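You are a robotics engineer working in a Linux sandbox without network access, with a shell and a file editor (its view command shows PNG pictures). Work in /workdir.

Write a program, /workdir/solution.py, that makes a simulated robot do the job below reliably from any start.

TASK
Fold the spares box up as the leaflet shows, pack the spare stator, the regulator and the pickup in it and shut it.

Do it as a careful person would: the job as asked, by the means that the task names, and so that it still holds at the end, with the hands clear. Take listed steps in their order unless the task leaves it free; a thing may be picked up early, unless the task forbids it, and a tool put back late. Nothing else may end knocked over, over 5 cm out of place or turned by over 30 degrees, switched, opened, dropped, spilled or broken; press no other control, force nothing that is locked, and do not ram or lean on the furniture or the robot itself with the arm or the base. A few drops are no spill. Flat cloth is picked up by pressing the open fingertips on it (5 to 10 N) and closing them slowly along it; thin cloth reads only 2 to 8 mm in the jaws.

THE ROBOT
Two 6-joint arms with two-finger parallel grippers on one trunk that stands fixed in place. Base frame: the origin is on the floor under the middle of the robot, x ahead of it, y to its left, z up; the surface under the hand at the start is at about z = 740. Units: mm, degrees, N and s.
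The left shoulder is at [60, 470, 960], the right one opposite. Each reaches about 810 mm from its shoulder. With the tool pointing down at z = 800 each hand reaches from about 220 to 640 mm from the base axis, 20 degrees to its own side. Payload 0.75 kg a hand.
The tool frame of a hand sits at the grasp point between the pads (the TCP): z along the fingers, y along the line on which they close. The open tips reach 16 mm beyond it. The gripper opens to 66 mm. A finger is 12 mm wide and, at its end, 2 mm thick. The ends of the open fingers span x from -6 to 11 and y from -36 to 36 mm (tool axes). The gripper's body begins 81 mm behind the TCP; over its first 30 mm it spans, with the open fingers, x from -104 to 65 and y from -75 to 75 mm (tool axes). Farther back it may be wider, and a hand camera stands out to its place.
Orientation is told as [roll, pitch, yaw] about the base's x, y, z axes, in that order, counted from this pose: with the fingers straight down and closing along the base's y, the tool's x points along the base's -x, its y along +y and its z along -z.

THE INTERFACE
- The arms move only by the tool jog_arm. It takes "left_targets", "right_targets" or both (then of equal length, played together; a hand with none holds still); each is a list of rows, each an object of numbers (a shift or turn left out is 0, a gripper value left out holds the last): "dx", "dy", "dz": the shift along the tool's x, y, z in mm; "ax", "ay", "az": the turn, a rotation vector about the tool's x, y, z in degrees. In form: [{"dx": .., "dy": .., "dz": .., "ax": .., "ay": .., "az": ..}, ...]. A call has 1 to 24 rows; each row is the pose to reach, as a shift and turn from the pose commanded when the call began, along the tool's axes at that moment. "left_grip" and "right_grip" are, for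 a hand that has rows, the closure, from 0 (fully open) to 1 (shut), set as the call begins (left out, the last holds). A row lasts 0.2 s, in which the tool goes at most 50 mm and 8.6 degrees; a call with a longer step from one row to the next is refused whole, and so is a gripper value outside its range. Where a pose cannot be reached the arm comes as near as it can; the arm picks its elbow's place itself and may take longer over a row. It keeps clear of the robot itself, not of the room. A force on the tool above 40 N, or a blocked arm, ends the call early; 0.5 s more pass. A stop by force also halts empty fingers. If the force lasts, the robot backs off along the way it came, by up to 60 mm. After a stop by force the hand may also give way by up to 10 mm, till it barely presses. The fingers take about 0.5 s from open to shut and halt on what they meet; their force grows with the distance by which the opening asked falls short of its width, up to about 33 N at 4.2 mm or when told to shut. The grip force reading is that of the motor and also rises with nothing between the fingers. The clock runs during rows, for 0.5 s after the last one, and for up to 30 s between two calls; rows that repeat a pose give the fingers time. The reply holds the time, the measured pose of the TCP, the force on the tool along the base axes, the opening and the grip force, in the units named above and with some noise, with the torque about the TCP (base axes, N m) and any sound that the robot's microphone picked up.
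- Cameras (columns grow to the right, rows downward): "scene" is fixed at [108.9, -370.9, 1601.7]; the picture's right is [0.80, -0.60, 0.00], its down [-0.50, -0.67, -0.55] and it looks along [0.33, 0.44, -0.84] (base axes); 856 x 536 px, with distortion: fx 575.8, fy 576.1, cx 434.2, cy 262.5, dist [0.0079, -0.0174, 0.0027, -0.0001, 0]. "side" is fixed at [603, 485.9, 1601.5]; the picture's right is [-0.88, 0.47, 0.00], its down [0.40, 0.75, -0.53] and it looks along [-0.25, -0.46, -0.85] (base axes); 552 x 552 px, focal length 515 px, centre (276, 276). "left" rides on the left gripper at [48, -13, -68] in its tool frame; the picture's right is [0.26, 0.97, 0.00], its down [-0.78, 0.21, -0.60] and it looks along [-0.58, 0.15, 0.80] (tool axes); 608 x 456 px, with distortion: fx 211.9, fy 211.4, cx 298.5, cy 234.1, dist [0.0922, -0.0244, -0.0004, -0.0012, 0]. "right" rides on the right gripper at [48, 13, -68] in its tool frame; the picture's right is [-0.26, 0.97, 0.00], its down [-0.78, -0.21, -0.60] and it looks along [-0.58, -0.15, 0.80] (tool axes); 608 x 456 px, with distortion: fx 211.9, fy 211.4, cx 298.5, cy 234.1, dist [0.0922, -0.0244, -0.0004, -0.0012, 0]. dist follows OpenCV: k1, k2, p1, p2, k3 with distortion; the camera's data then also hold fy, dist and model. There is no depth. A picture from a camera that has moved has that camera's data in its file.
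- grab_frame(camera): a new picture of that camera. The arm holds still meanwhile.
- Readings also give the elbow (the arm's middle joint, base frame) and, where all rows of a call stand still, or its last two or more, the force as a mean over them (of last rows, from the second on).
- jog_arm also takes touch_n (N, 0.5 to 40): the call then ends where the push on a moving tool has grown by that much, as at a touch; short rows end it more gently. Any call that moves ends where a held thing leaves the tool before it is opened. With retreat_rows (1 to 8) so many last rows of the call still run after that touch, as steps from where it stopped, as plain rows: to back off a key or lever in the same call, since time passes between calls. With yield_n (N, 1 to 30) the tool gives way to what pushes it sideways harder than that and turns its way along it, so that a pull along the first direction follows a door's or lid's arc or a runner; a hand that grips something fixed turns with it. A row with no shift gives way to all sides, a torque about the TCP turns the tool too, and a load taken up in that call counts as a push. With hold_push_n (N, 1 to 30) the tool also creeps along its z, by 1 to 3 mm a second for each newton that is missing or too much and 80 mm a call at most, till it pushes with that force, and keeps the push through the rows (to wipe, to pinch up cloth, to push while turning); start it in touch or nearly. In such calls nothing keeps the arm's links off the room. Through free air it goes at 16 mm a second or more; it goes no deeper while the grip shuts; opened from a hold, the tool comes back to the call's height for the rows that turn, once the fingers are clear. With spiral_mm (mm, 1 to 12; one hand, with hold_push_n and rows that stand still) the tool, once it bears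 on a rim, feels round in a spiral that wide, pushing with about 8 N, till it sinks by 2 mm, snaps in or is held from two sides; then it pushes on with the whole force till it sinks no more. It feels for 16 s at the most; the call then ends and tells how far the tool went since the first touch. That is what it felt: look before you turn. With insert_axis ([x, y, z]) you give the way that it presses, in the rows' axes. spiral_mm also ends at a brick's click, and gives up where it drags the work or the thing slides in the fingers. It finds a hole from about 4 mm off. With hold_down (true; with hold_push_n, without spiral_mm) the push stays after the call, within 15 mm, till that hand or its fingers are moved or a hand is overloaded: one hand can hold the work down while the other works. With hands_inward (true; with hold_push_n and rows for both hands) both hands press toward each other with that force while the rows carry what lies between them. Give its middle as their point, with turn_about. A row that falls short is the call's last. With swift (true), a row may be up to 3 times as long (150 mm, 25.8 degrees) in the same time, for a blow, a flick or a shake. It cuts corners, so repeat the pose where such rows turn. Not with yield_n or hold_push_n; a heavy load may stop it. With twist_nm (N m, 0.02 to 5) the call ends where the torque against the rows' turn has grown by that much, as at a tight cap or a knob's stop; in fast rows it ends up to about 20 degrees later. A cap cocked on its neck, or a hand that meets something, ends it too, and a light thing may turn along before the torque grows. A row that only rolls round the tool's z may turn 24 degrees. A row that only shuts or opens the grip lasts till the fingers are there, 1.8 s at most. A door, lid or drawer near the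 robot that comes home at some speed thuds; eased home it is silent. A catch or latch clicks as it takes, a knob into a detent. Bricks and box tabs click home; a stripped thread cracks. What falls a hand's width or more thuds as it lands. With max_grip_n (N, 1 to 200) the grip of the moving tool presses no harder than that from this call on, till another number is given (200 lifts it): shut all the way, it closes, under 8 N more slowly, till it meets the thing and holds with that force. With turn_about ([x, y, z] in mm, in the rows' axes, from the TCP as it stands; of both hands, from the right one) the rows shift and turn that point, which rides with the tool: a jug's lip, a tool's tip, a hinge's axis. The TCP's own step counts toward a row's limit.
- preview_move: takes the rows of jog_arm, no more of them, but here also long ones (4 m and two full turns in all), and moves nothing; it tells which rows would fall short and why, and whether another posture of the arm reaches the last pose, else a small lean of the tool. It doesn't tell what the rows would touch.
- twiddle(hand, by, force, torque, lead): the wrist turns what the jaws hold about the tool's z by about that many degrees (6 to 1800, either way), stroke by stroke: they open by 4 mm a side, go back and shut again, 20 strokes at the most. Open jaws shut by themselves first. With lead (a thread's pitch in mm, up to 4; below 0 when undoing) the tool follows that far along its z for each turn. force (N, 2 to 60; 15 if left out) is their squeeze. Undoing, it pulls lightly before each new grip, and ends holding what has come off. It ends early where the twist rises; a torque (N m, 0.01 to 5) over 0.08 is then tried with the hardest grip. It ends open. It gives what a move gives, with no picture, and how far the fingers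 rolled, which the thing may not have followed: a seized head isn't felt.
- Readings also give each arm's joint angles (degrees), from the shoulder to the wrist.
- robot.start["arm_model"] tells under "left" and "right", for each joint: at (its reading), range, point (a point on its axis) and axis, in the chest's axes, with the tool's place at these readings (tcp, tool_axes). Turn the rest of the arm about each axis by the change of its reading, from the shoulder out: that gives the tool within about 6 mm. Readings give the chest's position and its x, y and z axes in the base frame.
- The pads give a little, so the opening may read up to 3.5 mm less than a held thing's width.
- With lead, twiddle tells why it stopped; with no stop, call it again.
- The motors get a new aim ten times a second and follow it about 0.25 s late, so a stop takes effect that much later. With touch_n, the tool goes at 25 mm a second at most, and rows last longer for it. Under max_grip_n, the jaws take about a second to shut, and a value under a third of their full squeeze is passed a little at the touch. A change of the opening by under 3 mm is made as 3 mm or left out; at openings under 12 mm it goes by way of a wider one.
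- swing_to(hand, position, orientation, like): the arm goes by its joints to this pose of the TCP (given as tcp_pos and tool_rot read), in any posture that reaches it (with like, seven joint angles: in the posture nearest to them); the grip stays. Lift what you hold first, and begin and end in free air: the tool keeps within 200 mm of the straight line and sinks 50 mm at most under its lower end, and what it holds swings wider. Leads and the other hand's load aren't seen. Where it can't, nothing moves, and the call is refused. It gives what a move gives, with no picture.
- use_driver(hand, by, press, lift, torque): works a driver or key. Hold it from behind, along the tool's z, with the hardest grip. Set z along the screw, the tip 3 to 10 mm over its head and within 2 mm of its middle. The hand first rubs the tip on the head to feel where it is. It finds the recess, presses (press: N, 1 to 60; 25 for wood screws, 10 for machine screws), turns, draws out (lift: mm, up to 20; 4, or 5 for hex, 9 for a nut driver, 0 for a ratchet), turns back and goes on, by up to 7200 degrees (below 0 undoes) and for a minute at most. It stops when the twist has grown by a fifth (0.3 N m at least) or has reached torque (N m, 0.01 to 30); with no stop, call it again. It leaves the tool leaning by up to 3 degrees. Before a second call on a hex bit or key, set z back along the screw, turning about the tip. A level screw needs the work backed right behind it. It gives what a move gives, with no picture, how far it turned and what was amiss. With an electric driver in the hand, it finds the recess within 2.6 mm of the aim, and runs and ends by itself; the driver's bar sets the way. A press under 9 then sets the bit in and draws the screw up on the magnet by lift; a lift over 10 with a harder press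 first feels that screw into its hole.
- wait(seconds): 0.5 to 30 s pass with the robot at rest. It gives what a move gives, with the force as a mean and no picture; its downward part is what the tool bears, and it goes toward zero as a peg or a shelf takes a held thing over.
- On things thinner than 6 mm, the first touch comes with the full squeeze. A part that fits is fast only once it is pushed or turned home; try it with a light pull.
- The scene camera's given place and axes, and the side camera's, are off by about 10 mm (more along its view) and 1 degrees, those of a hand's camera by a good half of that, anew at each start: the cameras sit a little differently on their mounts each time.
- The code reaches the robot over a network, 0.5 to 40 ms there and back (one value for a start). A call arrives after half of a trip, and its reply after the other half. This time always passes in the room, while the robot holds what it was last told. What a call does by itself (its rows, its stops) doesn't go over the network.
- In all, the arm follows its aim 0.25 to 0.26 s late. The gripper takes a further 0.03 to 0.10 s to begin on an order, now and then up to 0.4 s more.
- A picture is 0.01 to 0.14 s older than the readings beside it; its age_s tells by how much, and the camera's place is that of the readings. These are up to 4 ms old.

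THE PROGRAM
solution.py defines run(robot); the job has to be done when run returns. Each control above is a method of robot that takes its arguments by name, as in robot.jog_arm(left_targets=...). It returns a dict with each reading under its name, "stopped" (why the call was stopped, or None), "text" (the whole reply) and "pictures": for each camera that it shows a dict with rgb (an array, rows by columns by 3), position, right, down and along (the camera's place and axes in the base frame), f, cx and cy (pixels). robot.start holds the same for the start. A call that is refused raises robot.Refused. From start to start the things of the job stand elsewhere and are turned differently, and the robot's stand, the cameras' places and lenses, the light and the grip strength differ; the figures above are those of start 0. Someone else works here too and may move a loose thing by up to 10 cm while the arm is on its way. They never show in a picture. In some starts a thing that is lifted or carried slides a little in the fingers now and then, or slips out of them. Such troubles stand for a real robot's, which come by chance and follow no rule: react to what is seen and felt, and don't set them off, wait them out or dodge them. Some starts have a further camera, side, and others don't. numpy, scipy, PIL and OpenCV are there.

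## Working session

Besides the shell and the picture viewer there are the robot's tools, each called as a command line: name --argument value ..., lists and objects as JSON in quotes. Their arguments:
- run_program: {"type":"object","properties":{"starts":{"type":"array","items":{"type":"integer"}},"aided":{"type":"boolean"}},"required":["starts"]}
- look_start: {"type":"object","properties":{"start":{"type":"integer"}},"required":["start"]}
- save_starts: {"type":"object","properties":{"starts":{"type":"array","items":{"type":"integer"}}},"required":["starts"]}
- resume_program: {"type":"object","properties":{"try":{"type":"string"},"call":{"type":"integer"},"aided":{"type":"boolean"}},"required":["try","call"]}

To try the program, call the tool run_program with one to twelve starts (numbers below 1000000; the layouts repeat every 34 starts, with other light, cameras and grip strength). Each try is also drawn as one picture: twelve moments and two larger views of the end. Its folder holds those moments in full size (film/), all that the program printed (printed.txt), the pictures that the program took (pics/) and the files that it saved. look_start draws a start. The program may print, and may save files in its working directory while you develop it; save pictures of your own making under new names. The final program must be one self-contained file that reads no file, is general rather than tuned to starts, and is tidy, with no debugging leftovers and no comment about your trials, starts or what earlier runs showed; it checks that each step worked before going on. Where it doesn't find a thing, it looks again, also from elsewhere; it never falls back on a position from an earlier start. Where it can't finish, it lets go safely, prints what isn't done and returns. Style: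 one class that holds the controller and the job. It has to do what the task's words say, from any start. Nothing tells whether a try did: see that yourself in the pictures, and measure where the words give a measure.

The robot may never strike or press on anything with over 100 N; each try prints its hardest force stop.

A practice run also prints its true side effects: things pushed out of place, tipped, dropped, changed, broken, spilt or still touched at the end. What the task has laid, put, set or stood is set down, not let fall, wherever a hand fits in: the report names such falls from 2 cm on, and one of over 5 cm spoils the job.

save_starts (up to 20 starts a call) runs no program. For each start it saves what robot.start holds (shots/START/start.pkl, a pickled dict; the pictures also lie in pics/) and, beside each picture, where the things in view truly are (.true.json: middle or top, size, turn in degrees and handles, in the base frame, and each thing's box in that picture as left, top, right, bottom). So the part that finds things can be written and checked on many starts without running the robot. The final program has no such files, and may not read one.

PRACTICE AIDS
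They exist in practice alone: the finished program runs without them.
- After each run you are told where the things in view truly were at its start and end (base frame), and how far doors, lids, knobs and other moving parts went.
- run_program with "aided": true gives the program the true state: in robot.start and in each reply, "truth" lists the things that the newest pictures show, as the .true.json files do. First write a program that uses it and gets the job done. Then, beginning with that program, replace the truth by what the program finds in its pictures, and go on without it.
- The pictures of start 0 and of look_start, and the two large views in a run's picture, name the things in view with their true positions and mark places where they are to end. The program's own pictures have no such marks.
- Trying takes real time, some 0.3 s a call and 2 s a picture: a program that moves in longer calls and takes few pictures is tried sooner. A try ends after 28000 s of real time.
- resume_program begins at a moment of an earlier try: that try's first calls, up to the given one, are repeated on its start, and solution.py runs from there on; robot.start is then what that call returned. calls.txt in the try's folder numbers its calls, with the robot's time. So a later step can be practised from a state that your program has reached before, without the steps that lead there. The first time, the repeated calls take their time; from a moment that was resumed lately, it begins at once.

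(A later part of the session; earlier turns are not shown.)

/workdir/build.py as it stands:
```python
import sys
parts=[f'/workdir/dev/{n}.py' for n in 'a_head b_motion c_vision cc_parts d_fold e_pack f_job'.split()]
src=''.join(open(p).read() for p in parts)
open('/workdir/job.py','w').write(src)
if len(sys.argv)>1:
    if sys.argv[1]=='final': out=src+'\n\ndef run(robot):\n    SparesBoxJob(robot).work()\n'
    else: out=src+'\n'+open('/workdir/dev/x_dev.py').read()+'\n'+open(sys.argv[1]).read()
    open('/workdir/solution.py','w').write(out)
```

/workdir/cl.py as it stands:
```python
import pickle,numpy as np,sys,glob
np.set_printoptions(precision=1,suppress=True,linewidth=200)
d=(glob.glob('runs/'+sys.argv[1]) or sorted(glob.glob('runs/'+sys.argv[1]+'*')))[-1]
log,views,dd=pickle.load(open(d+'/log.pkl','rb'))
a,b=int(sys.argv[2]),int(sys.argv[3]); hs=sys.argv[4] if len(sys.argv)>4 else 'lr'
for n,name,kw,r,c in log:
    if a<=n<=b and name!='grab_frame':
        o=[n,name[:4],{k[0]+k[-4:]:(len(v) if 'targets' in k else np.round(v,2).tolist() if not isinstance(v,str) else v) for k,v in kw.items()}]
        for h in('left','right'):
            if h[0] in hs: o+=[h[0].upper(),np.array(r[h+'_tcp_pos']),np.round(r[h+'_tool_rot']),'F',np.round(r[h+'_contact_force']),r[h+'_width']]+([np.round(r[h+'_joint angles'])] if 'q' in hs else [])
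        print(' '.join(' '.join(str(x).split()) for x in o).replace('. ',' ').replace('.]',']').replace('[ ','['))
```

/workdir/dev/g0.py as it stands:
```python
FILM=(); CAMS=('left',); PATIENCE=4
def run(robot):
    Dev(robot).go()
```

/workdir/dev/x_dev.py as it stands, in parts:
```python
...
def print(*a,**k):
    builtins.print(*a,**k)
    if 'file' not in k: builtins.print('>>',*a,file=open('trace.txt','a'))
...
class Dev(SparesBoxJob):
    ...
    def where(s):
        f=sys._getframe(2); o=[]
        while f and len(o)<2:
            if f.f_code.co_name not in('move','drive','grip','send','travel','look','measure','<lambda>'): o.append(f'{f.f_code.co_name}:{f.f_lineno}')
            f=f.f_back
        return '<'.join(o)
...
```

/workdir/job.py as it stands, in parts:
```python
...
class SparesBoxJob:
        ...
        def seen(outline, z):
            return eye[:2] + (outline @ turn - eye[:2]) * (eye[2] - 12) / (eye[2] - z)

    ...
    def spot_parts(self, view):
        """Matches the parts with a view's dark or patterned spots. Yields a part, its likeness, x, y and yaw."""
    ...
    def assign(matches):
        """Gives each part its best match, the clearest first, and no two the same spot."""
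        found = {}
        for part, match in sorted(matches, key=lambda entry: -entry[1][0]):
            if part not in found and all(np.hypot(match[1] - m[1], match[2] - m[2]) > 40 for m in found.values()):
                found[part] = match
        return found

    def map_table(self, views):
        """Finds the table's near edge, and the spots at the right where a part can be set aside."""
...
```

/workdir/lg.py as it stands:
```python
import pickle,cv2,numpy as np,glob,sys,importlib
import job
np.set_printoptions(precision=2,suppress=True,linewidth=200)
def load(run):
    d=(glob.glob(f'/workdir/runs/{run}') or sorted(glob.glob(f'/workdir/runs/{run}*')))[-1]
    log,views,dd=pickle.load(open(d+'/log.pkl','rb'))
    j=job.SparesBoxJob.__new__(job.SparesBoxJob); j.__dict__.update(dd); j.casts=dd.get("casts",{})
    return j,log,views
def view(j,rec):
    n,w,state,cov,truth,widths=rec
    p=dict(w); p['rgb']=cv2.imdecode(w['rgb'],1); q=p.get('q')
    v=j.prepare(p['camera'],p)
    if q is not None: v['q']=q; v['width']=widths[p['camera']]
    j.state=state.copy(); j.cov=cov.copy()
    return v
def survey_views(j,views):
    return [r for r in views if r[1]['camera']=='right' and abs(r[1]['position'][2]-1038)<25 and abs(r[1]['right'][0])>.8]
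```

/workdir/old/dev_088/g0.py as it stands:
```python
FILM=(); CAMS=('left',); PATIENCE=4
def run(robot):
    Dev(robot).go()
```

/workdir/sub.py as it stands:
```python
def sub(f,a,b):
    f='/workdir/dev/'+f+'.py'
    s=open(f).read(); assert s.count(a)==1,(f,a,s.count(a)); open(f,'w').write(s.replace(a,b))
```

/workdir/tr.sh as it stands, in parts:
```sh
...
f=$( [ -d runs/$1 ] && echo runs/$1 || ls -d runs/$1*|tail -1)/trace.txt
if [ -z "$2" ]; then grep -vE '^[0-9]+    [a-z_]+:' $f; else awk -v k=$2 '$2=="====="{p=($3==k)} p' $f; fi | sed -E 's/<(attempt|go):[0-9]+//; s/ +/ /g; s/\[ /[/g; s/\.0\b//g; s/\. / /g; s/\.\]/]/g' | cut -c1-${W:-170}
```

resume_program --try "089_start288" --call 42 --aided true

```text
start 288: the program ran to its end; ended at 669 s after 313 calls; force stops 0; side effects: none; picture: runs/090_start288/film.png
truly, at the start (base frame, mm): spares box middle [468.0, 244.0, 741.0], turned 34.0 degrees; spare stator middle [524.0, -177.0, 753.0], turned 73.0 degrees; spares box inside top [467.0, 246.0, 743.0], turned 34.0 degrees; regulator middle [514.0, -58.0, 751.0], turned -66.0 degrees; pickup middle [307.0, -129.0, 750.0], turned 81.0 degrees; spares box back wall middle [411.0, 329.0, 741.0], turned to -0.0 degrees (shut 90.0, open 0.0); spares box left back ear middle [310.0, 261.0, 741.0], turned to 0.0 degrees (shut 90.0, open 0.0); spares box left side middle [366.0, 176.0, 741.0], turned to 0.0 degrees (shut 90.0, open 0.0); spares box lid middle [357.0, 410.0, 741.0], turned to -0.0 degrees (shut 90.0, open 0.0); spares box left lid wing middle [263.0, 351.0, 741.0], turned to 0.0 degrees (shut 90.0, open 0.0); spares box front wall middle [524.0, 159.0, 741.0], turned to -0.0 degrees (shut 90.0, open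 0.0); spares box left front ear middle [423.0, 91.0, 741.0], turned to -0.0 degrees (shut 90.0, open 0.0); spares box right back ear middle [513.0, 396.0, 741.0], turned to 0.0 degrees (shut 90.0, open 0.0); spares box right side middle [569.0, 312.0, 741.0], turned to 0.0 degrees (shut 90.0, open 0.0); spares box wall top middle [540.0, 135.0, 741.0], turned to -0.0 degrees (shut 90.0, open 0.0); spares box right lid wing middle [448.0, 474.0, 741.0], turned to 0.0 degrees (shut 90.0, open 0.0)
truly, at the end (base frame, mm): spares box middle [468.0, 244.0, 741.0], turned 34.0 degrees; spare stator middle [535.0, -269.0, 753.0], turned 66.0 degrees; spares box inside top [467.0, 246.0, 743.0], turned 34.0 degrees; regulator middle [417.0, -262.0, 751.0], turned -75.0 degrees; pickup middle [687.0, -286.0, 750.0], turned 80.0 degrees; spares box left back ear middle [310.0, 261.0, 741.0], turned to 0.0 degrees (shut 90.0, open 0.0); spares box back wall middle [411.0, 329.0, 741.0], turned to -0.0 degrees (shut 90.0, open 0.0); spares box left lid wing middle [263.0, 351.0, 741.0], turned to 0.0 degrees (shut 90.0, open 0.0); spares box lid middle [357.0, 410.0, 741.0], turned to -0.0 degrees (shut 90.0, open 0.0); spares box left side middle [366.0, 176.0, 741.0], turned to 0.0 degrees (shut 90.0, open 0.0); nozzle cap middle [310.0, -504.0, 757.0], turned 90.0 degrees; spares box lid flap middle [306.0, 487.0, 741.0], turned to 0.0 degrees (shut 90.0, open 0.0); spares box right back ear middle [513.0, 396.0, 741.0], turned to 0.0 degrees (shut 90.0, open 0.0); spares box right lid wing middle [448.0, 474.0, 741.0], turned to 0.0 degrees (shut 90.0, open 0.0); nozzle middle [460.0, -495.0, 764.0], turned 90.0 degrees; spares box left front ear middle [423.0, 91.0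, 741.0], turned to -0.0 degrees (shut 90.0, open 0.0)
truly, parts that move: spares box back wall turns from 90 (shut) to 0 (open) degrees: -0 at the start, -0 to -0 on the way, -0 at the end; spares box left back ear turns from 90 (shut) to 0 (open) degrees: 0 at the start, 0 to 0 on the way, 0 at the end; spares box left side turns from 90 (shut) to 0 (open) degrees: 0 at the start, 0 to 0 on the way, 0 at the end; spares box lid turns from 90 (shut) to 0 (open) degrees: -0 at the start, -0 to -0 on the way, -0 at the end; spares box left lid wing turns from 90 (shut) to 0 (open) degrees: 0 at the start, 0 to 0 on the way, 0 at the end; spares box front wall turns from 90 (shut) to 0 (open) degrees: -0 at the start, -0 to -0 on the way, -0 at the end; spares box left front ear turns from 90 (shut) to 0 (open) degrees: -0 at the start, -0 to -0 on the way, -0 at the end; spares box right back ear turns from 90 (shut) to 0 (open) degrees: 0 at the start, 0 to 0 on the way, 0 at the end
/workdir/runs/089_start288/ck_2.pkl
put stator [ 540. -268.   28.] tilt 0 62
skip2 regulator
put pickup [ 276. -288.   80.] tilt 0 86
got stator [ 537. -269.   24.] tilt 0 26.4 131
   moved by 4.0
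got regulator [522. -57. 294.] tilt 10 55.4 152
   moved by 3.0
got pickup [ 277. -289.   78.] tilt 0 25.1 191
   moved by 4.0
skip stator
put regulator [ 640. -170.  282.] tilt -20 224
put pickup [ 690. -290.   80.] tilt -25 242
got stator [ 536. -271.   22.] tilt 0 26.1 285
   moved by 0.0
got regulator [ 643. -170.  282.] tilt 20 55.4 309
   moved by 7.0
got pickup [ 688. -289.   80.] tilt 20 25.1 337
FAIL pickup a pose was out of reach
```

resume_program --try "089_start244" --call 42 --aided true

```text
start 244: the program ran to its end; ended at 623 s after 314 calls; force stops 0; side effects: none; picture: runs/091_start244/film.png
truly, at the start (base frame, mm): spares box middle [326.0, 153.0, 741.0], turned -13.0 degrees; spare stator middle [498.0, -229.0, 753.0], turned 180.0 degrees; spares box inside top [327.0, 155.0, 743.0], turned -13.0 degrees; regulator middle [518.0, -107.0, 751.0], turned -11.0 degrees; pickup middle [288.0, -97.0, 750.0], turned -65.0 degrees; spares box back wall middle [349.0, 253.0, 741.0], turned to -0.0 degrees (shut 90.0, open 0.0); spares box right back ear middle [468.0, 226.0, 741.0], turned to 0.0 degrees (shut 90.0, open 0.0); spares box right side middle [446.0, 126.0, 741.0], turned to 0.0 degrees (shut 90.0, open 0.0); spares box inner wall middle [291.0, -2.0, 741.0], turned to -0.0 degrees (shut 90.0, open 0.0); spares box lid middle [371.0, 348.0, 741.0], turned to 0.0 degrees (shut 90.0, open 0.0); spares box right front ear middle [423.0, 26.0, 741.0], turned to -0.0 degrees (shut 90.0, open 0.0); spares box left back ear middle [230.0, 280.0, 741.0], turned to 0.0 degrees (shut 90.0, open 0.0); spares box wall top middle [297.0, 26.0, 741.0], turned to -0.0 degrees (shut 90.0, open 0.0); spares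 box right lid wing middle [480.0, 326.0, 741.0], turned to 0.0 degrees (shut 90.0, open 0.0); spares box left side middle [207.0, 181.0, 741.0], turned to 0.0 degrees (shut 90.0, open 0.0); spares box front wall middle [304.0, 54.0, 741.0], turned to -0.0 degrees (shut 90.0, open 0.0)
truly, at the end (base frame, mm): spares box middle [326.0, 153.0, 741.0], turned -13.0 degrees; spare stator middle [414.0, -265.0, 753.0], turned 161.0 degrees; spares box inside top [327.0, 155.0, 743.0], turned -13.0 degrees; regulator middle [594.0, -285.0, 751.0], turned -27.0 degrees; pickup middle [298.0, -276.0, 750.0], turned -60.0 degrees; spares box lid middle [371.0, 348.0, 741.0], turned to 0.0 degrees (shut 90.0, open 0.0); spares box back wall middle [349.0, 253.0, 741.0], turned to -0.0 degrees (shut 90.0, open 0.0); spares box left lid wing middle [263.0, 376.0, 741.0], turned to 0.0 degrees (shut 90.0, open 0.0); spares box left back ear middle [230.0, 280.0, 741.0], turned to 0.0 degrees (shut 90.0, open 0.0); spares box right lid wing middle [480.0, 326.0, 741.0], turned to 0.0 degrees (shut 90.0, open 0.0); spares box lid flap middle [391.0, 438.0, 741.0], turned to 0.0 degrees (shut 90.0, open 0.0); spares box right back ear middle [468.0, 226.0, 741.0], turned to 0.0 degrees (shut 90.0, open 0.0); spares box left side middle [207.0, 181.0, 741.0], turned to 0.0 degrees (shut 90.0, open 0.0); spares box inner wall middle [291.0, -2.0, 741.0], turned to -0.0 degrees (shut 90.0, open 0.0); spares box right side middle [446.0, 126.0, 741.0], turned to 0.0 degrees (shut 90.0, open 0.0); spares box wall top middle [297.0, 26.0, 741.0], turned to -0.0 degrees (shut 90.0, open 0.0)
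truly, parts that move: spares box back wall turns from 90 (shut) to 0 (open) degrees: -0 at the start, -0 to -0 on the way, -0 at the end; spares box right back ear turns from 90 (shut) to 0 (open) degrees: 0 at the start, 0 to 0 on the way, 0 at the end; spares box right side turns from 90 (shut) to 0 (open) degrees: 0 at the start, 0 to 0 on the way, 0 at the end; spares box inner wall turns from 90 (shut) to 0 (open) degrees: -0 at the start, -0 to -0 on the way, -0 at the end; spares box lid turns from 90 (shut) to 0 (open) degrees: 0 at the start, 0 to 0 on the way, 0 at the end; spares box right front ear turns from 90 (shut) to 0 (open) degrees: -0 at the start, -0 to -0 on the way, -0 at the end; spares box left back ear turns from 90 (shut) to 0 (open) degrees: 0 at the start, 0 to 0 on the way, 0 at the end; spares box wall top turns from 90 (shut) to 0 (open) degrees: -0 at the start, -0 to -0 on the way, -0 at the end
/workdir/runs/089_start244/ck_2.pkl
put stator [ 540. -318.    0.] tilt 0 61
skip2 regulator
put pickup [ 230. -338.  116.] tilt 20 87
got stator [ 536. -318.    0.] tilt 0 26.7 133
   moved by 5.0
got regulator [ 513. -104.  350.] tilt 0 55.2 152
   moved by 3.0
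got pickup [ 232. -338.  114.] tilt 20 25.1 206
   moved by 5.0
put stator [ 240. -190.    2.] tilt 0 235
put regulator [ 640. -170.  340.] tilt -30 257
skip2 pickup
got stator [ 236. -194.    4.] tilt 0 26.5 303
   moved by 2.0
got regulator [ 642. -166.  340.] tilt -30 55.2 328
   moved by 3.0
got pickup [ 299. -271.  120.] tilt 0 24.9 347
   moved by 8.0
```

resume_program --try "089_start280" --call 41 --aided true

```text
start 280: the program ran to its end; ended at 745 s after 347 calls; force stops 0; side effects: none; picture: runs/092_start280/film.png
truly, at the start (base frame, mm): spares box middle [368.0, 165.0, 741.0], turned 15.0 degrees; spare stator middle [314.0, -234.0, 753.0], turned 27.0 degrees; spares box inside top [367.0, 167.0, 743.0], turned 15.0 degrees; regulator middle [380.0, -119.0, 751.0], turned -2.0 degrees; pickup middle [293.0, -90.0, 750.0], turned 114.0 degrees; spares box front wall middle [394.0, 66.0, 741.0], turned to -0.0 degrees (shut 90.0, open 0.0); spares box wall top middle [401.0, 38.0, 741.0], turned to -0.0 degrees (shut 90.0, open 0.0); spares box left front ear middle [276.0, 35.0, 741.0], turned to -0.0 degrees (shut 90.0, open 0.0); spares box left side middle [250.0, 134.0, 741.0], turned to 0.0 degrees (shut 90.0, open 0.0); spares box inner wall middle [409.0, 11.0, 741.0], turned to -0.0 degrees (shut 90.0, open 0.0); spares box right front ear middle [512.0, 97.0, 741.0], turned to -0.0 degrees (shut 90.0, open 0.0); spares box back wall middle [342.0, 264.0, 741.0], turned to -0.0 degrees (shut 90.0, open 0.0); spares box right side middle [486.0, 196.0, 741.0], turned to 0.0 degrees (shut 90.0, open 0.0); spares box left back ear middle [224.0, 232.0, 741.0], turned to 0.0 degrees (shut 90.0, open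 0.0); spares box right back ear middle [460.0, 294.0, 741.0], turned to 0.0 degrees (shut 90.0, open 0.0); spares box lid middle [317.0, 358.0, 741.0], turned to 0.0 degrees (shut 90.0, open 0.0)
truly, at the end (base frame, mm): spares box middle [368.0, 165.0, 741.0], turned 15.0 degrees; spare stator middle [537.0, -370.0, 753.0], turned 27.0 degrees; spares box inside top [367.0, 167.0, 743.0], turned 15.0 degrees; regulator middle [399.0, -381.0, 751.0], turned -2.0 degrees; pickup middle [237.0, -389.0, 750.0], turned 115.0 degrees; spares box back wall middle [342.0, 264.0, 741.0], turned to -0.0 degrees (shut 90.0, open 0.0); spares box lid middle [317.0, 358.0, 741.0], turned to 0.0 degrees (shut 90.0, open 0.0); spares box right back ear middle [460.0, 294.0, 741.0], turned to 0.0 degrees (shut 90.0, open 0.0); spares box right lid wing middle [424.0, 389.0, 741.0], turned to 0.0 degrees (shut 90.0, open 0.0); spares box left back ear middle [224.0, 232.0, 741.0], turned to 0.0 degrees (shut 90.0, open 0.0); spares box left lid wing middle [209.0, 332.0, 741.0], turned to 0.0 degrees (shut 90.0, open 0.0); spares box lid flap middle [294.0, 447.0, 741.0], turned to 0.0 degrees (shut 90.0, open 0.0); spares box right side middle [486.0, 196.0, 741.0], turned to 0.0 degrees (shut 90.0, open 0.0); spares box left side middle [250.0, 134.0, 741.0], turned to 0.0 degrees (shut 90.0, open 0.0); spares box front wall middle [394.0, 66.0, 741.0], turned to -0.0 degrees (shut 90.0, open 0.0); spares box right front ear middle [512.0, 97.0, 741.0], turned to -0.0 degrees (shut 90.0, open 0.0)
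truly, parts that move: spares box front wall turns from 90 (shut) to 0 (open) degrees: -0 at the start, -0 to -0 on the way, -0 at the end; spares box wall top turns from 90 (shut) to 0 (open) degrees: -0 at the start, -0 to -0 on the way, -0 at the end; spares box left front ear turns from 90 (shut) to 0 (open) degrees: -0 at the start, -0 to -0 on the way, -0 at the end; spares box left side turns from 90 (shut) to 0 (open) degrees: 0 at the start, 0 to 0 on the way, 0 at the end; spares box inner wall turns from 90 (shut) to 0 (open) degrees: -0 at the start, -0 to -0 on the way, -0 at the end; spares box right front ear turns from 90 (shut) to 0 (open) degrees: -0 at the start, -0 to -0 on the way, -0 at the end; spares box back wall turns from 90 (shut) to 0 (open) degrees: -0 at the start, -0 to -0 on the way, -0 at the end; spares box right side turns from 90 (shut) to 0 (open) degrees: 0 at the start, 0 to 0 on the way, 0 at the end
/workdir/runs/089_start280/ck_2.pkl
put stator [ 540. -368.   26.] tilt 0 61
put regulator [ 400. -380.   -2.] tilt 0 78
put pickup [ 234. -388.  116.] tilt 15 95
FAIL stator not all parts are to be seen
FAIL regulator not all parts are to be seen
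FAIL pickup not all parts are to be seen
setup stator not all parts are to be seen
setup regulator not all parts are to be seen
setup pickup not all parts are to be seen
FAIL stator not all parts are to be seen
FAIL regulator not all parts are to be seen
FAIL pickup not all parts are to be seen
```

```bash
cd /workdir && grep -E "^[0-9]+ S " runs/092*/trace.txt | head -6 | sed -E 's/ +/ /g'; grep -E "^[0-9]+ S " runs/09[01]*/trace.txt | sed -E 's/ +/ /g; s/^runs.//; s/ tilt 0//g; s/.trace.txt//'; grep -B3 -A2 "short" runs/090*/trace.txt | cut -c1-420; python3 cl.py 090 336 340 rq
```

```text
107 S stator 0.66 [ 539. -370.] err 2,0,-1 tilt 0 | pickup 0.56 [ 684. -126.] err 447,263,63 tilt 0 | regulator 0.44 [ 398. -381.] err -1,0,0 tilt 0
115 S stator 0.67 [ 538. -369.] err 1,1,1 tilt 0 | pickup 0.60 [621. -11.] err 384,378,67 tilt 0 | regulator 0.44 [ 398. -381.] err -1,0,0 tilt 0
127 S stator 0.69 [ 539. -372.] err 2,-2,1 tilt 0 | pickup 0.60 [621. -11.] err 384,378,67 tilt 0 | regulator 0.51 [ 399. -379.] err 0,2,2 tilt 0
139 S stator 0.67 [ 539. -370.] err 2,0,1 tilt 0 | pickup 0.56 [ 237. -390.] err 0,-1,-1 tilt 0 | regulator 0.44 [ 398. -381.] err -1,0,0 tilt 0
147 S stator 0.67 [ 539. -370.] err 2,0,1 tilt 0 | pickup 0.56 [ 237. -390.] err 0,-1,-1 tilt 0 | regulator 0.45 [ 699. -395.] err 300,-14,-2 tilt 0
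159 S stator 0.67 [ 539. -370.] err 2,0,1 tilt 0 | pickup 0.56 [ 237. -390.] err 0,-1,-1 tilt 0 | regulator 0.53 [ 399. -379.] err 0,2,0 tilt 0
090_start288:98 S regulator 0.86 [522. -57.] err 8,1,0 | stator 0.68 [ 542. -268.] err 10,0,-1 | pickup 0.58 [ 279. -290.] err 9,1,1
090_start288:106 S regulator 0.87 [522. -58.] err 8,0,0 | stator 0.70 [ 540. -269.] err 8,-1,-1 | pickup 0.58 [ 279. -290.] err 9,1,1
090_start288:118 S regulator 0.87 [522. -58.] err 8,0,0 | stator 0.70 [ 540. -269.] err 8,-1,-1 | pickup 0.61 [ 281. -292.] err 11,-1,3
090_start288:254 S regulator 0.74 [ 648. -169.] err 12,-1,0 | stator 0.69 [ 541. -270.] err 11,0,-1 | pickup 0.33 [ 366. -321.] err -319,-34,-81
090_start288:262 S regulator 0.76 [ 644. -169.] err 8,-1,0 | stator 0.69 [ 541. -270.] err 11,0,-1 | pickup 0.61 [ 697. -290.] err 12,-3,1
090_start288:274 S regulator 0.76 [ 644. -169.] err 8,-1,0 | stator 0.69 [ 541. -270.] err 11,0,-1 | pickup 0.61 [ 697. -290.] err 12,-3,1
091_start244:99 S regulator 0.79 [ 515. -105.] err -3,2,1 | stator 0.67 [ 541. -319.] err 0,3,1 | pickup 0.49 [ 233. -336.] err -3,3,86
091_start244:107 S regulator 0.82 [ 515. -103.] err -3,4,1 | stator 0.67 [ 541. -319.] err 0,3,1 | pickup 0.49 [ 233. -336.] err -3,3,86
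091_start244:119 S regulator 0.82 [ 515. -103.] err -3,4,1 | stator 0.67 [ 541. -319.] err 0,3,1 | pickup 0.64 [ 564. -588.] err 328,-249,58
091_start244:187 S regulator 0.84 [ 419. -261.] err -3,2,0 | stator 0.81 [ 582. -281.] err 1,3,0 | pickup 0.49 [ 686. -367.] err 450,-28,64
091_start244:195 S regulator 0.86 [ 419. -261.] err -3,2,0 | stator 0.82 [ 581. -282.] err 0,2,0 | pickup 0.64 [ 234. -338.] err -2,1,-2
091_start244:274 S pickup 0.78 [ 301. -271.] err -1,0,-1 | regulator 0.71 [ 643. -167.] err -2,2,1 | stator 0.61 [ 237. -193.] err -3,1,0
091_start244:282 S pickup 0.78 [ 301. -271.] err -1,0,-1 | regulator 0.76 [ 643. -166.] err -2,3,1 | stator 0.61 [ 237. -193.] err -3,1,0
091_start244:294 S pickup 0.88 [ 301. -267.] err -1,4,-5 | regulator 0.76 [ 643. -166.] err -2,3,1 | stator 0.63 [ 237. -193.] err -3,1,-2
340    ! put:1407<carry_aside:1435 ['right'] {'plat': 5}
341    put:1407<carry_aside:1435 r tip [-405.5 -348.5   24.5] miss [ 0.1 -0.7 -3.4] F [0. 0. 2.] w 25.1
341    ! put:1409<carry_aside:1435 ['right'] {'plat': 0}
342    # ["right hand out of reach, approached as far as the arm can: row 2 (row 2: the arm would meet the robot's body; short by 4.0 mm and 0.0 degrees)"]
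>> FAIL pickup a pose was out of reach
342 LETGO a pose was out of reach
336 jog_ {'rgets': 6} R [672.6 -284.5 762.4] [-0 19 170] F [-7 -3 1] 66.0 [20 64 0 43 -11 57 -145]
337 jog_ {'rgets': 1, 'rgrip': 1.0} R [673.4 -284.5 762.9] [-0 19 169] F [-7 -2 1] 25.1 [20 64 0 43 -11 57 -145]
338 jog_ {'rgets': 4} R [675.3 -282.8 806 ] [-1 19 169] F [-0 0 -3] 25.1 [20 60 0 42 -10 61 -146]
339 jog_ {'rgets': 24} R [345.3 -274.6 805.5] [-0 20 -173] F [3 1 -2] 25.1 [40 12 0 134 -31 20 -120]
340 jog_ {'rgets': 2} R [318.7 -272.9 804.7] [-0 19 -171] F [2 2 -2] 25.1 [44 9 0 138 -34 19 -114]
```

```bash
cd /workdir && python3 - <<'EOF'
from lg import *
j,log,views=load('092'); S=survey_views(j,views); print([r[0] for r in S][:14])
ims=[view(j,r)['rgb'][:,:,::-1] for r in (S[0],S[7],S[8],S[9])]
cv2.imwrite('m.png',np.vstack([np.hstack(ims[:2]),np.hstack(ims[2:])]))
EOF
```

```text
[101, 103, 105, 107, 109, 111, 113, 115, 117, 119, 121, 123, 125, 127]
```

View /workdir/m.png

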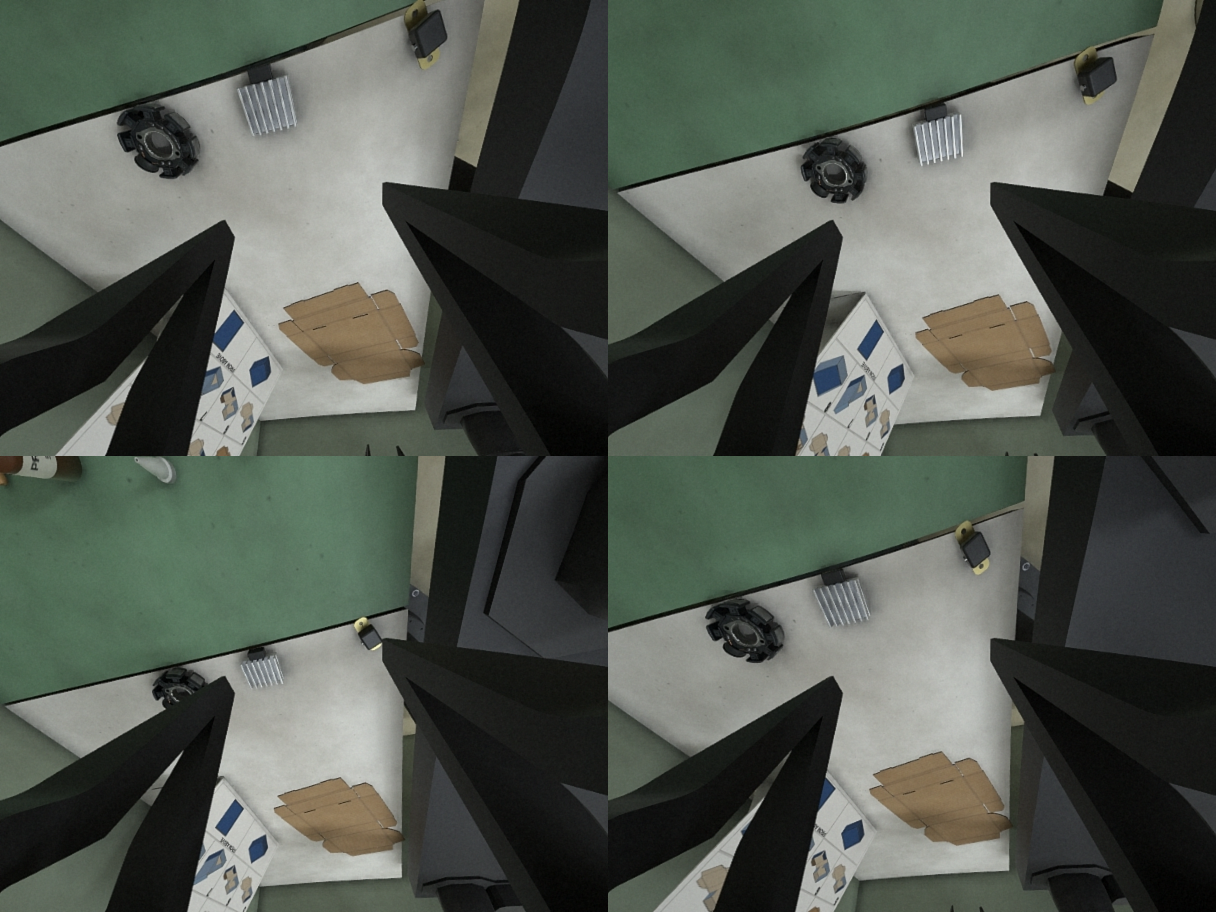

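```bash
cd /workdir && cat > /tmp/ed2.py <<'EOF'
from sub import sub
sub('a_head','''        self.edge = 150.0  # the table's near edge lies no nearer than this
''','''        self.edge, self.end = 150.0, -560.0  # the x and y beyond which there is no table, near and at the right
''')
sub('a_head','''    HAND_CORNERS = np.array([(x, side * y, z) for side in (-1, 1) for x, y, z in (
        (-104, 30, -93), (-60, 30, -93), (-37, 75, -73), (15, 75, -73), (65, 25, -72), (-30, 69, -45), (20, 69, -45))])
''','''    HAND_CORNERS = np.array([(x, side * y, z) for side in (-1, 1) for x, y, z in (
        (-30, 69, -45), (20, 69, -45), (-37, 75, -73), (15, 75, -73), (-37, 75, -100), (15, 75, -100),
        (65, 25, -72), (65, 25, -110), (-60, 30, -93), (-104, 30, -93), (-104, 30, -140))])
''')
sub('e_pack','np.where(x > 188, self.TABLE + 30, 858)','np.where(x > 191, self.TABLE + 30, 862)')
sub('cc_parts','plain & (xs > self.edge + 4)','plain & (xs > self.edge + 4) & (ys > self.end + 4)[:, None]')
sub('cc_parts','''"""Finds the table's near edge, and the spots at the right where a part can be set aside."""
        xs, ys = np.arange(120, 660, 2.0), np.arange(-460, 60, 2.0)''','''"""Finds the table's near edge and its right end, and the spots there where a part can be set aside."""
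        xs, ys = np.arange(120, 660, 2.0), np.arange(-560, 60, 2.0)''')
sub('cc_parts','''(ys > -310)[:, None]''','''(ys > -310)[:, None]''')
sub('cc_parts','''        inside = cv2.distanceTransform(''','''        seen = np.any([valid for _, valid in maps], 0) & (xs > self.edge) & (xs < 560)
        self.end = ys[((white & seen).sum(1) < 0.2 * seen.sum(1)) & (ys < -280)].max(initial=self.end)
        inside = cv2.distanceTransform(''')
sub('cc_parts','''and x > 290 and y < -245 and''','''and x > 290 and -415 < y < -245 and''')
EOF
PYTHONPATH=. python3 /tmp/ed2.py && python3 build.py && cat > t56.py <<'EOF'
from lg import *
out=[]
for d in sorted(sum([glob.glob(f'runs/{p}*') for p in sys.argv[1:]],[])):
    try: j,log,views=load(d[5:])
    except Exception: continue
    ck=pickle.load(open(d+'/ck_2.pkl','rb')); n=ck['n']
    S=[r for r in survey_views(j,views) if 30<r[0]<=n]
    if not S: continue
    V=[view(j,r) for r in S]; e=j.edge; nv=len(j.vacant); j.edge,j.end=150.,-560.
    j.map_table(V); out.append(f"{int(d.split('start')[1])%34}:{j.end:.0f}/{j.edge-e:.0f}/{len(j.vacant)-nv}")
print(' '.join(sorted(out,key=lambda s:int(s.split(':')[0]))))
EOF
time python3 t56.py 083 085 087 088 089
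```

```text
0:-462/0/0 1:-470/0/0 1:-468/0/0 2:-462/0/0 3:-416/0/0 3:-416/0/0 3:-416/0/0 5:-468/0/0 6:-360/0/0 6:-360/0/0 6:-360/0/0 8:-412/0/0 8:-412/0/0 8:-412/0/0 9:-468/0/0 9:-470/0/0 9:-468/0/0 10:-364/0/0 10:-364/0/0 11:-462/0/0 11:-460/0/0 11:-460/0/0 12:-560/0/0 12:-560/0/0 12:-560/0/0 13:-460/0/0 13:-462/0/0 13:-460/0/0 14:-560/0/0 14:-560/0/0 15:-462/0/0 16:-314/0/0 16:-314/0/-22 16:-312/0/-25 17:-314/0/-29 17:-314/0/-29 18:-366/0/0 19:-410/0/0 20:-372/0/-9 20:-370/0/-7 20:-368/0/-16 23:-412/0/0 24:-368/0/0 27:-560/0/-1 27:-560/0/0 28:-560/0/0 29:-466/0/0 30:-560/0/0 30:-560/0/0 30:-560/0/0 31:-560/0/0 32:-560/0/0 33:-370/0/-1 33:-370/0/0
real	0m22.808s
user	0m20.426s
sys	0m2.413s
```

```bash
cd /workdir && cat > t57.py <<'EOF'
from lg import *
for run,end,a,b in (('092',-412,100,128),('090',-312,90,119),('091',-360,90,120),('091',-360,180,196),('091',-360,266,295)):
    j,log,views=load(run); j.end=end; S=[r for r in survey_views(j,views) if a<=r[0]<=b]; M=[]
    T={p:S[-1][4][{'stator':'spare stator'}.get(p,p)] for p in j.PARTS}
    for k,r in enumerate(S):
        M+=j.spot_parts(view(j,r))
        if k in(3,7,13):
            print(run,r[0],' | '.join(f"{p} {m[0]:.2f} {m[1]-T[p]['centre'][0]:.0f},{m[2]-T[p]['centre'][1]:.0f},{(m[3]-T[p]['yaw']+j.PARTS[p]['period']/2)%j.PARTS[p]['period']-j.PARTS[p]['period']/2:.0f}" for p,m in j.assign(M).items()))
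    F=[(round(m[0],2),p,int(m[1]),int(m[2])) for p,m in M if min(np.hypot(m[1]-t['centre'][0],m[2]-t['centre'][1]) for t in T.values())>45]
    print('    false',sorted(F)[-4:])
EOF
time python3 t57.py
```

```text
092 107 stator 0.80 2,0,-1 | regulator 0.71 -1,2,0 | pickup 0.67 0,-1,-1
092 115 stator 0.80 1,1,-1 | regulator 0.72 -1,3,0 | pickup 0.70 1,-1,3
092 127 stator 0.80 1,1,-1 | regulator 0.73 0,3,0 | pickup 0.70 1,-1,3
    false [(0.44, 'regulator', 730, -136), (0.47, 'pickup', 620, -11), (0.56, 'pickup', 684, -126), (0.6, 'pickup', 621, -11)]
090 98 regulator 0.86 8,1,0 | stator 0.83 10,-1,-1 | pickup 0.77 9,1,-1
090 106 regulator 0.87 8,0,0 | stator 0.83 10,-1,-1 | pickup 0.77 9,1,-1
090 118 regulator 0.87 8,0,0 | stator 0.83 10,-1,-1 | pickup 0.78 10,0,-87
    false [(0.0, 'regulator', 524, -214), (0.0, 'stator', 432, -110), (0.0, 'stator', 524, -214), (0.37, 'pickup', 576, -288)]
091 99 regulator 0.79 -3,2,1 | stator 0.77 1,4,1 | pickup 0.66 -3,3,-90
091 107 regulator 0.82 -3,4,1 | stator 0.78 0,3,-1 | pickup 0.66 -3,3,-90
091 119 regulator 0.82 -3,4,1 | stator 0.78 0,3,-1 | pickup 0.71 -2,1,4
    false [(0.0, 'stator', 432, -196), (0.0, 'stator', 490, -182), (0.0, 'stator', 572, -208), (0.0, 'stator', 654, -338)]
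091 187 regulator 0.84 -3,2,0 | stator 0.81 1,3,0 | pickup 0.00 -2,3,64
091 195 regulator 0.86 -3,2,0 | stator 0.83 0,2,0 | pickup 0.73 -2,1,6
    false [(0.0, 'pickup', 580, -236), (0.0, 'regulator', 580, -236), (0.0, 'stator', 580, -236)]
091 274 pickup 0.78 -1,0,-1 | regulator 0.71 -2,2,1 | stator 0.61 -3,1,0
091 282 pickup 0.78 -1,0,-1 | regulator 0.76 -2,3,1 | stator 0.61 -3,1,0
091 294 pickup 0.88 -1,4,-5 | regulator 0.76 -2,3,1 | stator 0.63 -3,1,-2
    false [(0.0, 'stator', 576, -278), (0.0, 'stator', 578, -276), (0.0, 'stator', 584, 68), (0.0, 'stator', 650, -298)]
real	1m37.627s
user	1m37.633s
sys	0m0.400s
```

```bash
cd /workdir && grep -l "slipped" runs/0[789]*/printed.txt | while read f; do d=$(dirname $f); echo "== $d $(tail -1 $f | cut -c1-60)"; [ -f $d/trace.txt ] && grep -B3 -A14 "slipped" $d/trace.txt | grep -vE " L | ! |let_go|LETGO" | sed -E 's/<(attempt|go):[0-9]+//; s/ +/ /g; s/ miss.*F.*w / w /' | cut -c1-120 | head -9; done; ls runs/089_start280
```

```text
calls.txt
ck_0.pkl
ck_1.pkl
ck_10.pkl
ck_11.pkl
ck_12.pkl
ck_13.pkl
ck_14.pkl
ck_15.pkl
ck_16.pkl
ck_17.pkl
ck_18.pkl
ck_19.pkl
ck_2.pkl
ck_3.pkl
ck_4.pkl
ck_5.pkl
ck_6.pkl
ck_7.pkl
ck_8.pkl
ck_9.pkl
ck_end.pkl
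film
film.png
log.pkl
pics
printed.txt
solution.py
trace.txt
```

```bash
cd /workdir && grep -h "Trying" runs/0[6789]*/printed.txt | sed -E 's/[0-9]+//g' | cut -c1-130 | sort | uniq -c | sort -rn | head -30; grep -l "leaves\|left the\|slip" runs/0[6789]*/printed.txt | tr '\n' ' '
```

```text
      9 Trying to pack the stator: the stator isn't where it was.
      9 Trying to move the regulator out of the way: the right arm can't reach [ . -.  .].
      6 Trying to shut the box: the box isn't seen where it was.
      6 Trying to pack the stator: the jaws missed the stator.
      6 Trying to fold the lid's flap and wings: stopped in row  (left hand): the force on the tool passed its limit at  N (the readings a
      5 Trying to raise the near side: stopped in row  (right hand): the force on the tool passed its limit at  N (the readings are from a
      5 Trying to pack the regulator: stopped in row  (right hand): the held thing left the tool; the commanded pose is now the measured o
      4 Trying to shut the box: a wing catches on a side.
      4 Trying to roll the front wall over and lock it: test.
      4 Trying to pack the regulator: a finger came down on the regulator.
      3 Trying to turn the ears in: stopped in row  (left hand): the force on the tool passed its limit at  N (the readings are from after
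      3 Trying to pack the pickup: the jaws missed the pickup.
      3 Trying to pack the pickup: stopped in row  (right hand): the force on the tool passed its limit at  N (the readings are from after
      3 Trying to move the stator out of the way: the stator isn't where it was.
      3 Trying to move the regulator out of the way: the regulator isn't where it was.
      3 Trying to move the regulator out of the way: not all parts are to be seen.
      3 Trying to fold the lid's flap and wings: stopped in row  (right hand): the force on the tool passed its limit at  N (the readings 
      2 Trying to turn the ears in: the front ear- doesn't stay in.
      2 Trying to shut the box: test.
      2 Trying to roll the front wall over and lock it: the inner wall doesn't pass the ears.
      2 Trying to roll the front wall over and lock it: stopped in row  (right hand): the force on the tool passed its limit at  N (the re
      2 Trying to raise the back wall: stopped in row  (left hand): the force on the tool passed its limit at  N (the readings are from af
      2 Trying to pack the stator: stopped in row  (right hand): the held thing left the tool; the commanded pose is now the measured one.
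      2 Trying to pack the regulator: test.
      2 Trying to pack the regulator: not all parts are to be seen.
      2 Trying to pack the pickup: the pickup isn't where it was.
      2 Trying to pack the pickup: the fingers don't get round the pickup.
      2 Trying to move the regulator out of the way: the jaws missed the regulator.
      2 Trying to move the pickup out of the way: the pickup isn't where it was.
      2 Trying to move the pickup out of the way: the jaws missed the pickup.
runs/062_start14/printed.txt runs/063_start52/printed.txt runs/083_start111/printed.txt runs/083_start135/printed.txt runs/084_start204/printed.txt runs/084_start221/printed.txt runs/084_start224/printed.txt runs/085_start234/printed.txt runs/087_start254/printed.txt runs/087_start266/printed.txt runs/088_start241/printed.txt 
```

```bash
cd /workdir && for r in 083_start111 083_start135 085_start234 087_start254 087_start266 088_start241; do d=runs/$r; echo "== $d $(tail -1 $d/printed.txt | cut -c1-60)"; grep -B4 -A40 "^>> .*held thing left" $d/trace.txt | grep -vE " L | ! | # |let_go|LETGO|put:" | sed -E 's/<(attempt|go):[0-9]+//; s/ +/ /g; s/ miss.*F.*w / w /' | cut -c1-130 | head -9; done
```

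```text
== runs/083_start111 GAVE UP 17 pack the regulator 803
722 pick:1343<pack:1411 r tip [ 77. -257.9 5.9] w 65.9
724 pack:1417 r tip [ 78.2 -256.5 48.6] w 55.1
>> Trying to pack the regulator: stopped in row 11 (right hand): the held thing left the tool; the commanded pose is now the measu
746 S pickup 0.84 [ 281. -271.] err -2,-3,-1 tilt 0 | regulator 0.40 [ 442. -110.] err 6,18,1 tilt 59 | stator 0.29 [ 210. -220.] 
754 S pickup 0.84 [ 281. -271.] err -2,-3,-1 tilt 0 | regulator 0.54 [530. -12.] err 94,116,5 tilt 59 | stator 0.32 [184. -53.] er
766 S pickup 0.89 [ 279. -273.] err -4,-5,-5 tilt 0 | regulator 0.54 [530. -12.] err 94,116,5 tilt 59 | stator 0.38 [ 394. -154.] 
>> Trying to pack the regulator: not all parts are to be seen.
783 S pickup 0.85 [ 281. -271.] err -2,-3,-1 tilt 0 | stator 0.43 [ 198. -118.] err -150,-35,2 tilt 0 | regulator 0.39 [ 442. -110
791 S pickup 0.85 [ 281. -271.] err -2,-3,-1 tilt 0 | regulator 0.53 [530. -14.] err 94,114,5 tilt 59 | stator 0.43 [ 198. -118.] 
== runs/083_start135 DONE 853
57 ===== 3 move the regulator out of the way ('regulator',) 114.8 29:57
63 P regulator 0.81 [455. -94.] err 4,-9,0 tilt 0
65 pick:1343<set_aside:1386 r tip [ 36.7 -268.7 6.6] w 65.5
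>> Trying to move the regulator out of the way: stopped in row 10 (right hand): the held thing left the tool; the commanded pose i
85 S regulator 0.88 [ 453. -140.] err 3,-8,0 tilt 0 | stator 0.84 [ 575. -264.] err 2,-8,0 tilt 0 | pickup 0.83 [329. -41.] err 3,
91 P regulator 0.80 [ 453. -140.] err 3,-8,0 tilt 0
93 pick:1343<set_aside:1386 r tip [ 41.5 -312.1 5.8] w 65.9
95 set_aside:1394 r tip [ 62.7 -432.9 41.3] w 55.1
100 ===== 4 move the pickup out of the way ('pickup',) 199.5 31:22
== runs/085_start234 DONE 805
643 ===== 16 pack the stator ('stator',) 889.6 31:43
649 P stator 0.80 [ 504. -375.] err 2,-2,-1 tilt 0
652 pick:1344<pack:1412 r tip [ 128.6 -299. 11.2] w 44.5
>> Trying to pack the stator: stopped in row 4 (right hand): the held thing left the tool; the commanded pose is now the measured 
673 S stator 0.86 [ 514. -375.] err 5,0,1 tilt 0 | pickup 0.84 [ 340. -369.] err 3,-1,-2 tilt 0 | regulator 0.69 [ 295. -234.] err
681 S stator 0.86 [ 514. -375.] err 5,0,1 tilt 0 | pickup 0.84 [ 340. -369.] err 3,-1,-2 tilt 0 | regulator 0.83 [ 297. -234.] err
688 P stator 0.80 [ 511. -377.] err 2,-2,-1 tilt 0
691 pick:1344<pack:1412 r tip [ 136.8 -302.2 9.3] w 43.9
693 pack:1418 r tip [ 136.3 -302.8 51.9] w 26.2
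== runs/087_start254 DONE 885
771 P regulator 0.68 [ 418. -266.] err 7,-3,-1 tilt 0
773 pick:1364<pack:1438 r tip [ 20.4 -187.6 6.8] w 66.0
775 pack:1444 r tip [ 20.7 -186.5 49. ] w 55.4
>> Trying to pack the regulator: stopped in row 1 (right hand): the held thing left the tool; the commanded pose is now the measur
794 S regulator 0.82 [ 420. -264.] err 8,-2,-1 tilt 0 | pickup 0.81 [ 308. -263.] err 7,-1,-1 tilt 0 | stator 0.38 [ 219. -226.] e
799 P regulator 0.66 [ 419. -265.] err 7,-3,-1 tilt 0
801 pick:1364<pack:1438 r tip [ 21.5 -186.4 5.3] w 66.0
803 pack:1444 r tip [ 22.7 -185.7 48.6] w 55.1
807 pack:1451 r tip [45.1 14.8 41.6] w 55.1
== runs/087_start266 DONE 920
746 ===== 16 pack the stator ('stator',) 992.0 17:29
752 P stator 0.78 [ 557. -311.] err 4,8,1 tilt 0
754 pick:1364<pack:1438 r tip [ 174.9 -235.8 6.3] w 44.0
>> Trying to pack the stator: stopped in row 4 (right hand): the held thing left the tool; the commanded pose is now the measured 
775 S regulator 0.86 [ 438. -303.] err 5,6,1 tilt 0 | stator 0.85 [ 555. -311.] err 7,7,2 tilt 0 | pickup 0.77 [ 298. -224.] err 4
782 P stator 0.78 [ 552. -310.] err 4,8,2 tilt 0
788 pick:1364<pack:1438 r tip [ 172.2 -236.4 6.4] w 44.0
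790 pack:1444 r tip [ 172.4 -236.8 47.9] w 26.3
794 pack:1451 r tip [-14.5 0. 41.9] w 26.3
== runs/088_start241 DONE 808
688 ===== 17 pack the regulator ('regulator',) 956.8 00:05
694 P regulator 0.80 [ 348. -237.] err 1,-2,-1 tilt 0
696 pick:1365<pack:1439 r tip [ -45.5 -151.5 5.2] w 66.0
>> Trying to pack the regulator: stopped in row 4 (right hand): the held thing left the tool; the commanded pose is now the measur
716 S pickup 0.91 [ 407. -333.] err 1,-2,-1 tilt 0 | regulator 0.82 [ 345. -241.] err 1,-3,0 tilt 0 | stator 0.42 [198. -60.] err 
722 P regulator 0.83 [ 345. -240.] err 1,-2,0 tilt 0
727 pick:1365<pack:1439 r tip [ -45.8 -152.2 6.1] w 65.7
729 pack:1445 r tip [ -48.1 -153.6 46.1] w 55.2
733 pack:1452 r tip [45.9 14.4 41.5] w 55.2
```

```bash
cd /workdir && python3 t53.py 1 | tail -8 && python3 build.py dev/g0.py
```

```text
Counter({(0, 'regulator', False): 34, (0, 'pickup', False): 34, (0, 'stator', False): 31, (1, 'regulator', False): 31, (1, 'stator', False): 29, (1, 'pickup', False): 26, (1, 'pickup', True): 8, (1, 'stator', True): 5, (0, 'stator', True): 3, (1, 'regulator', True): 3}) 43.65447163581848
[54, 54, 54, 52, 53, 54, 47, 49, 51, 23, 35, 45]
[12, 23, 33, 44, 47, 48, 50, 51, 52, 52, 52, 52]
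[52, 53, 54, 55, 53, 52, 54, 55, 55, 52, 53, 54, 45, 48, 50, 13, 26, 39]
```

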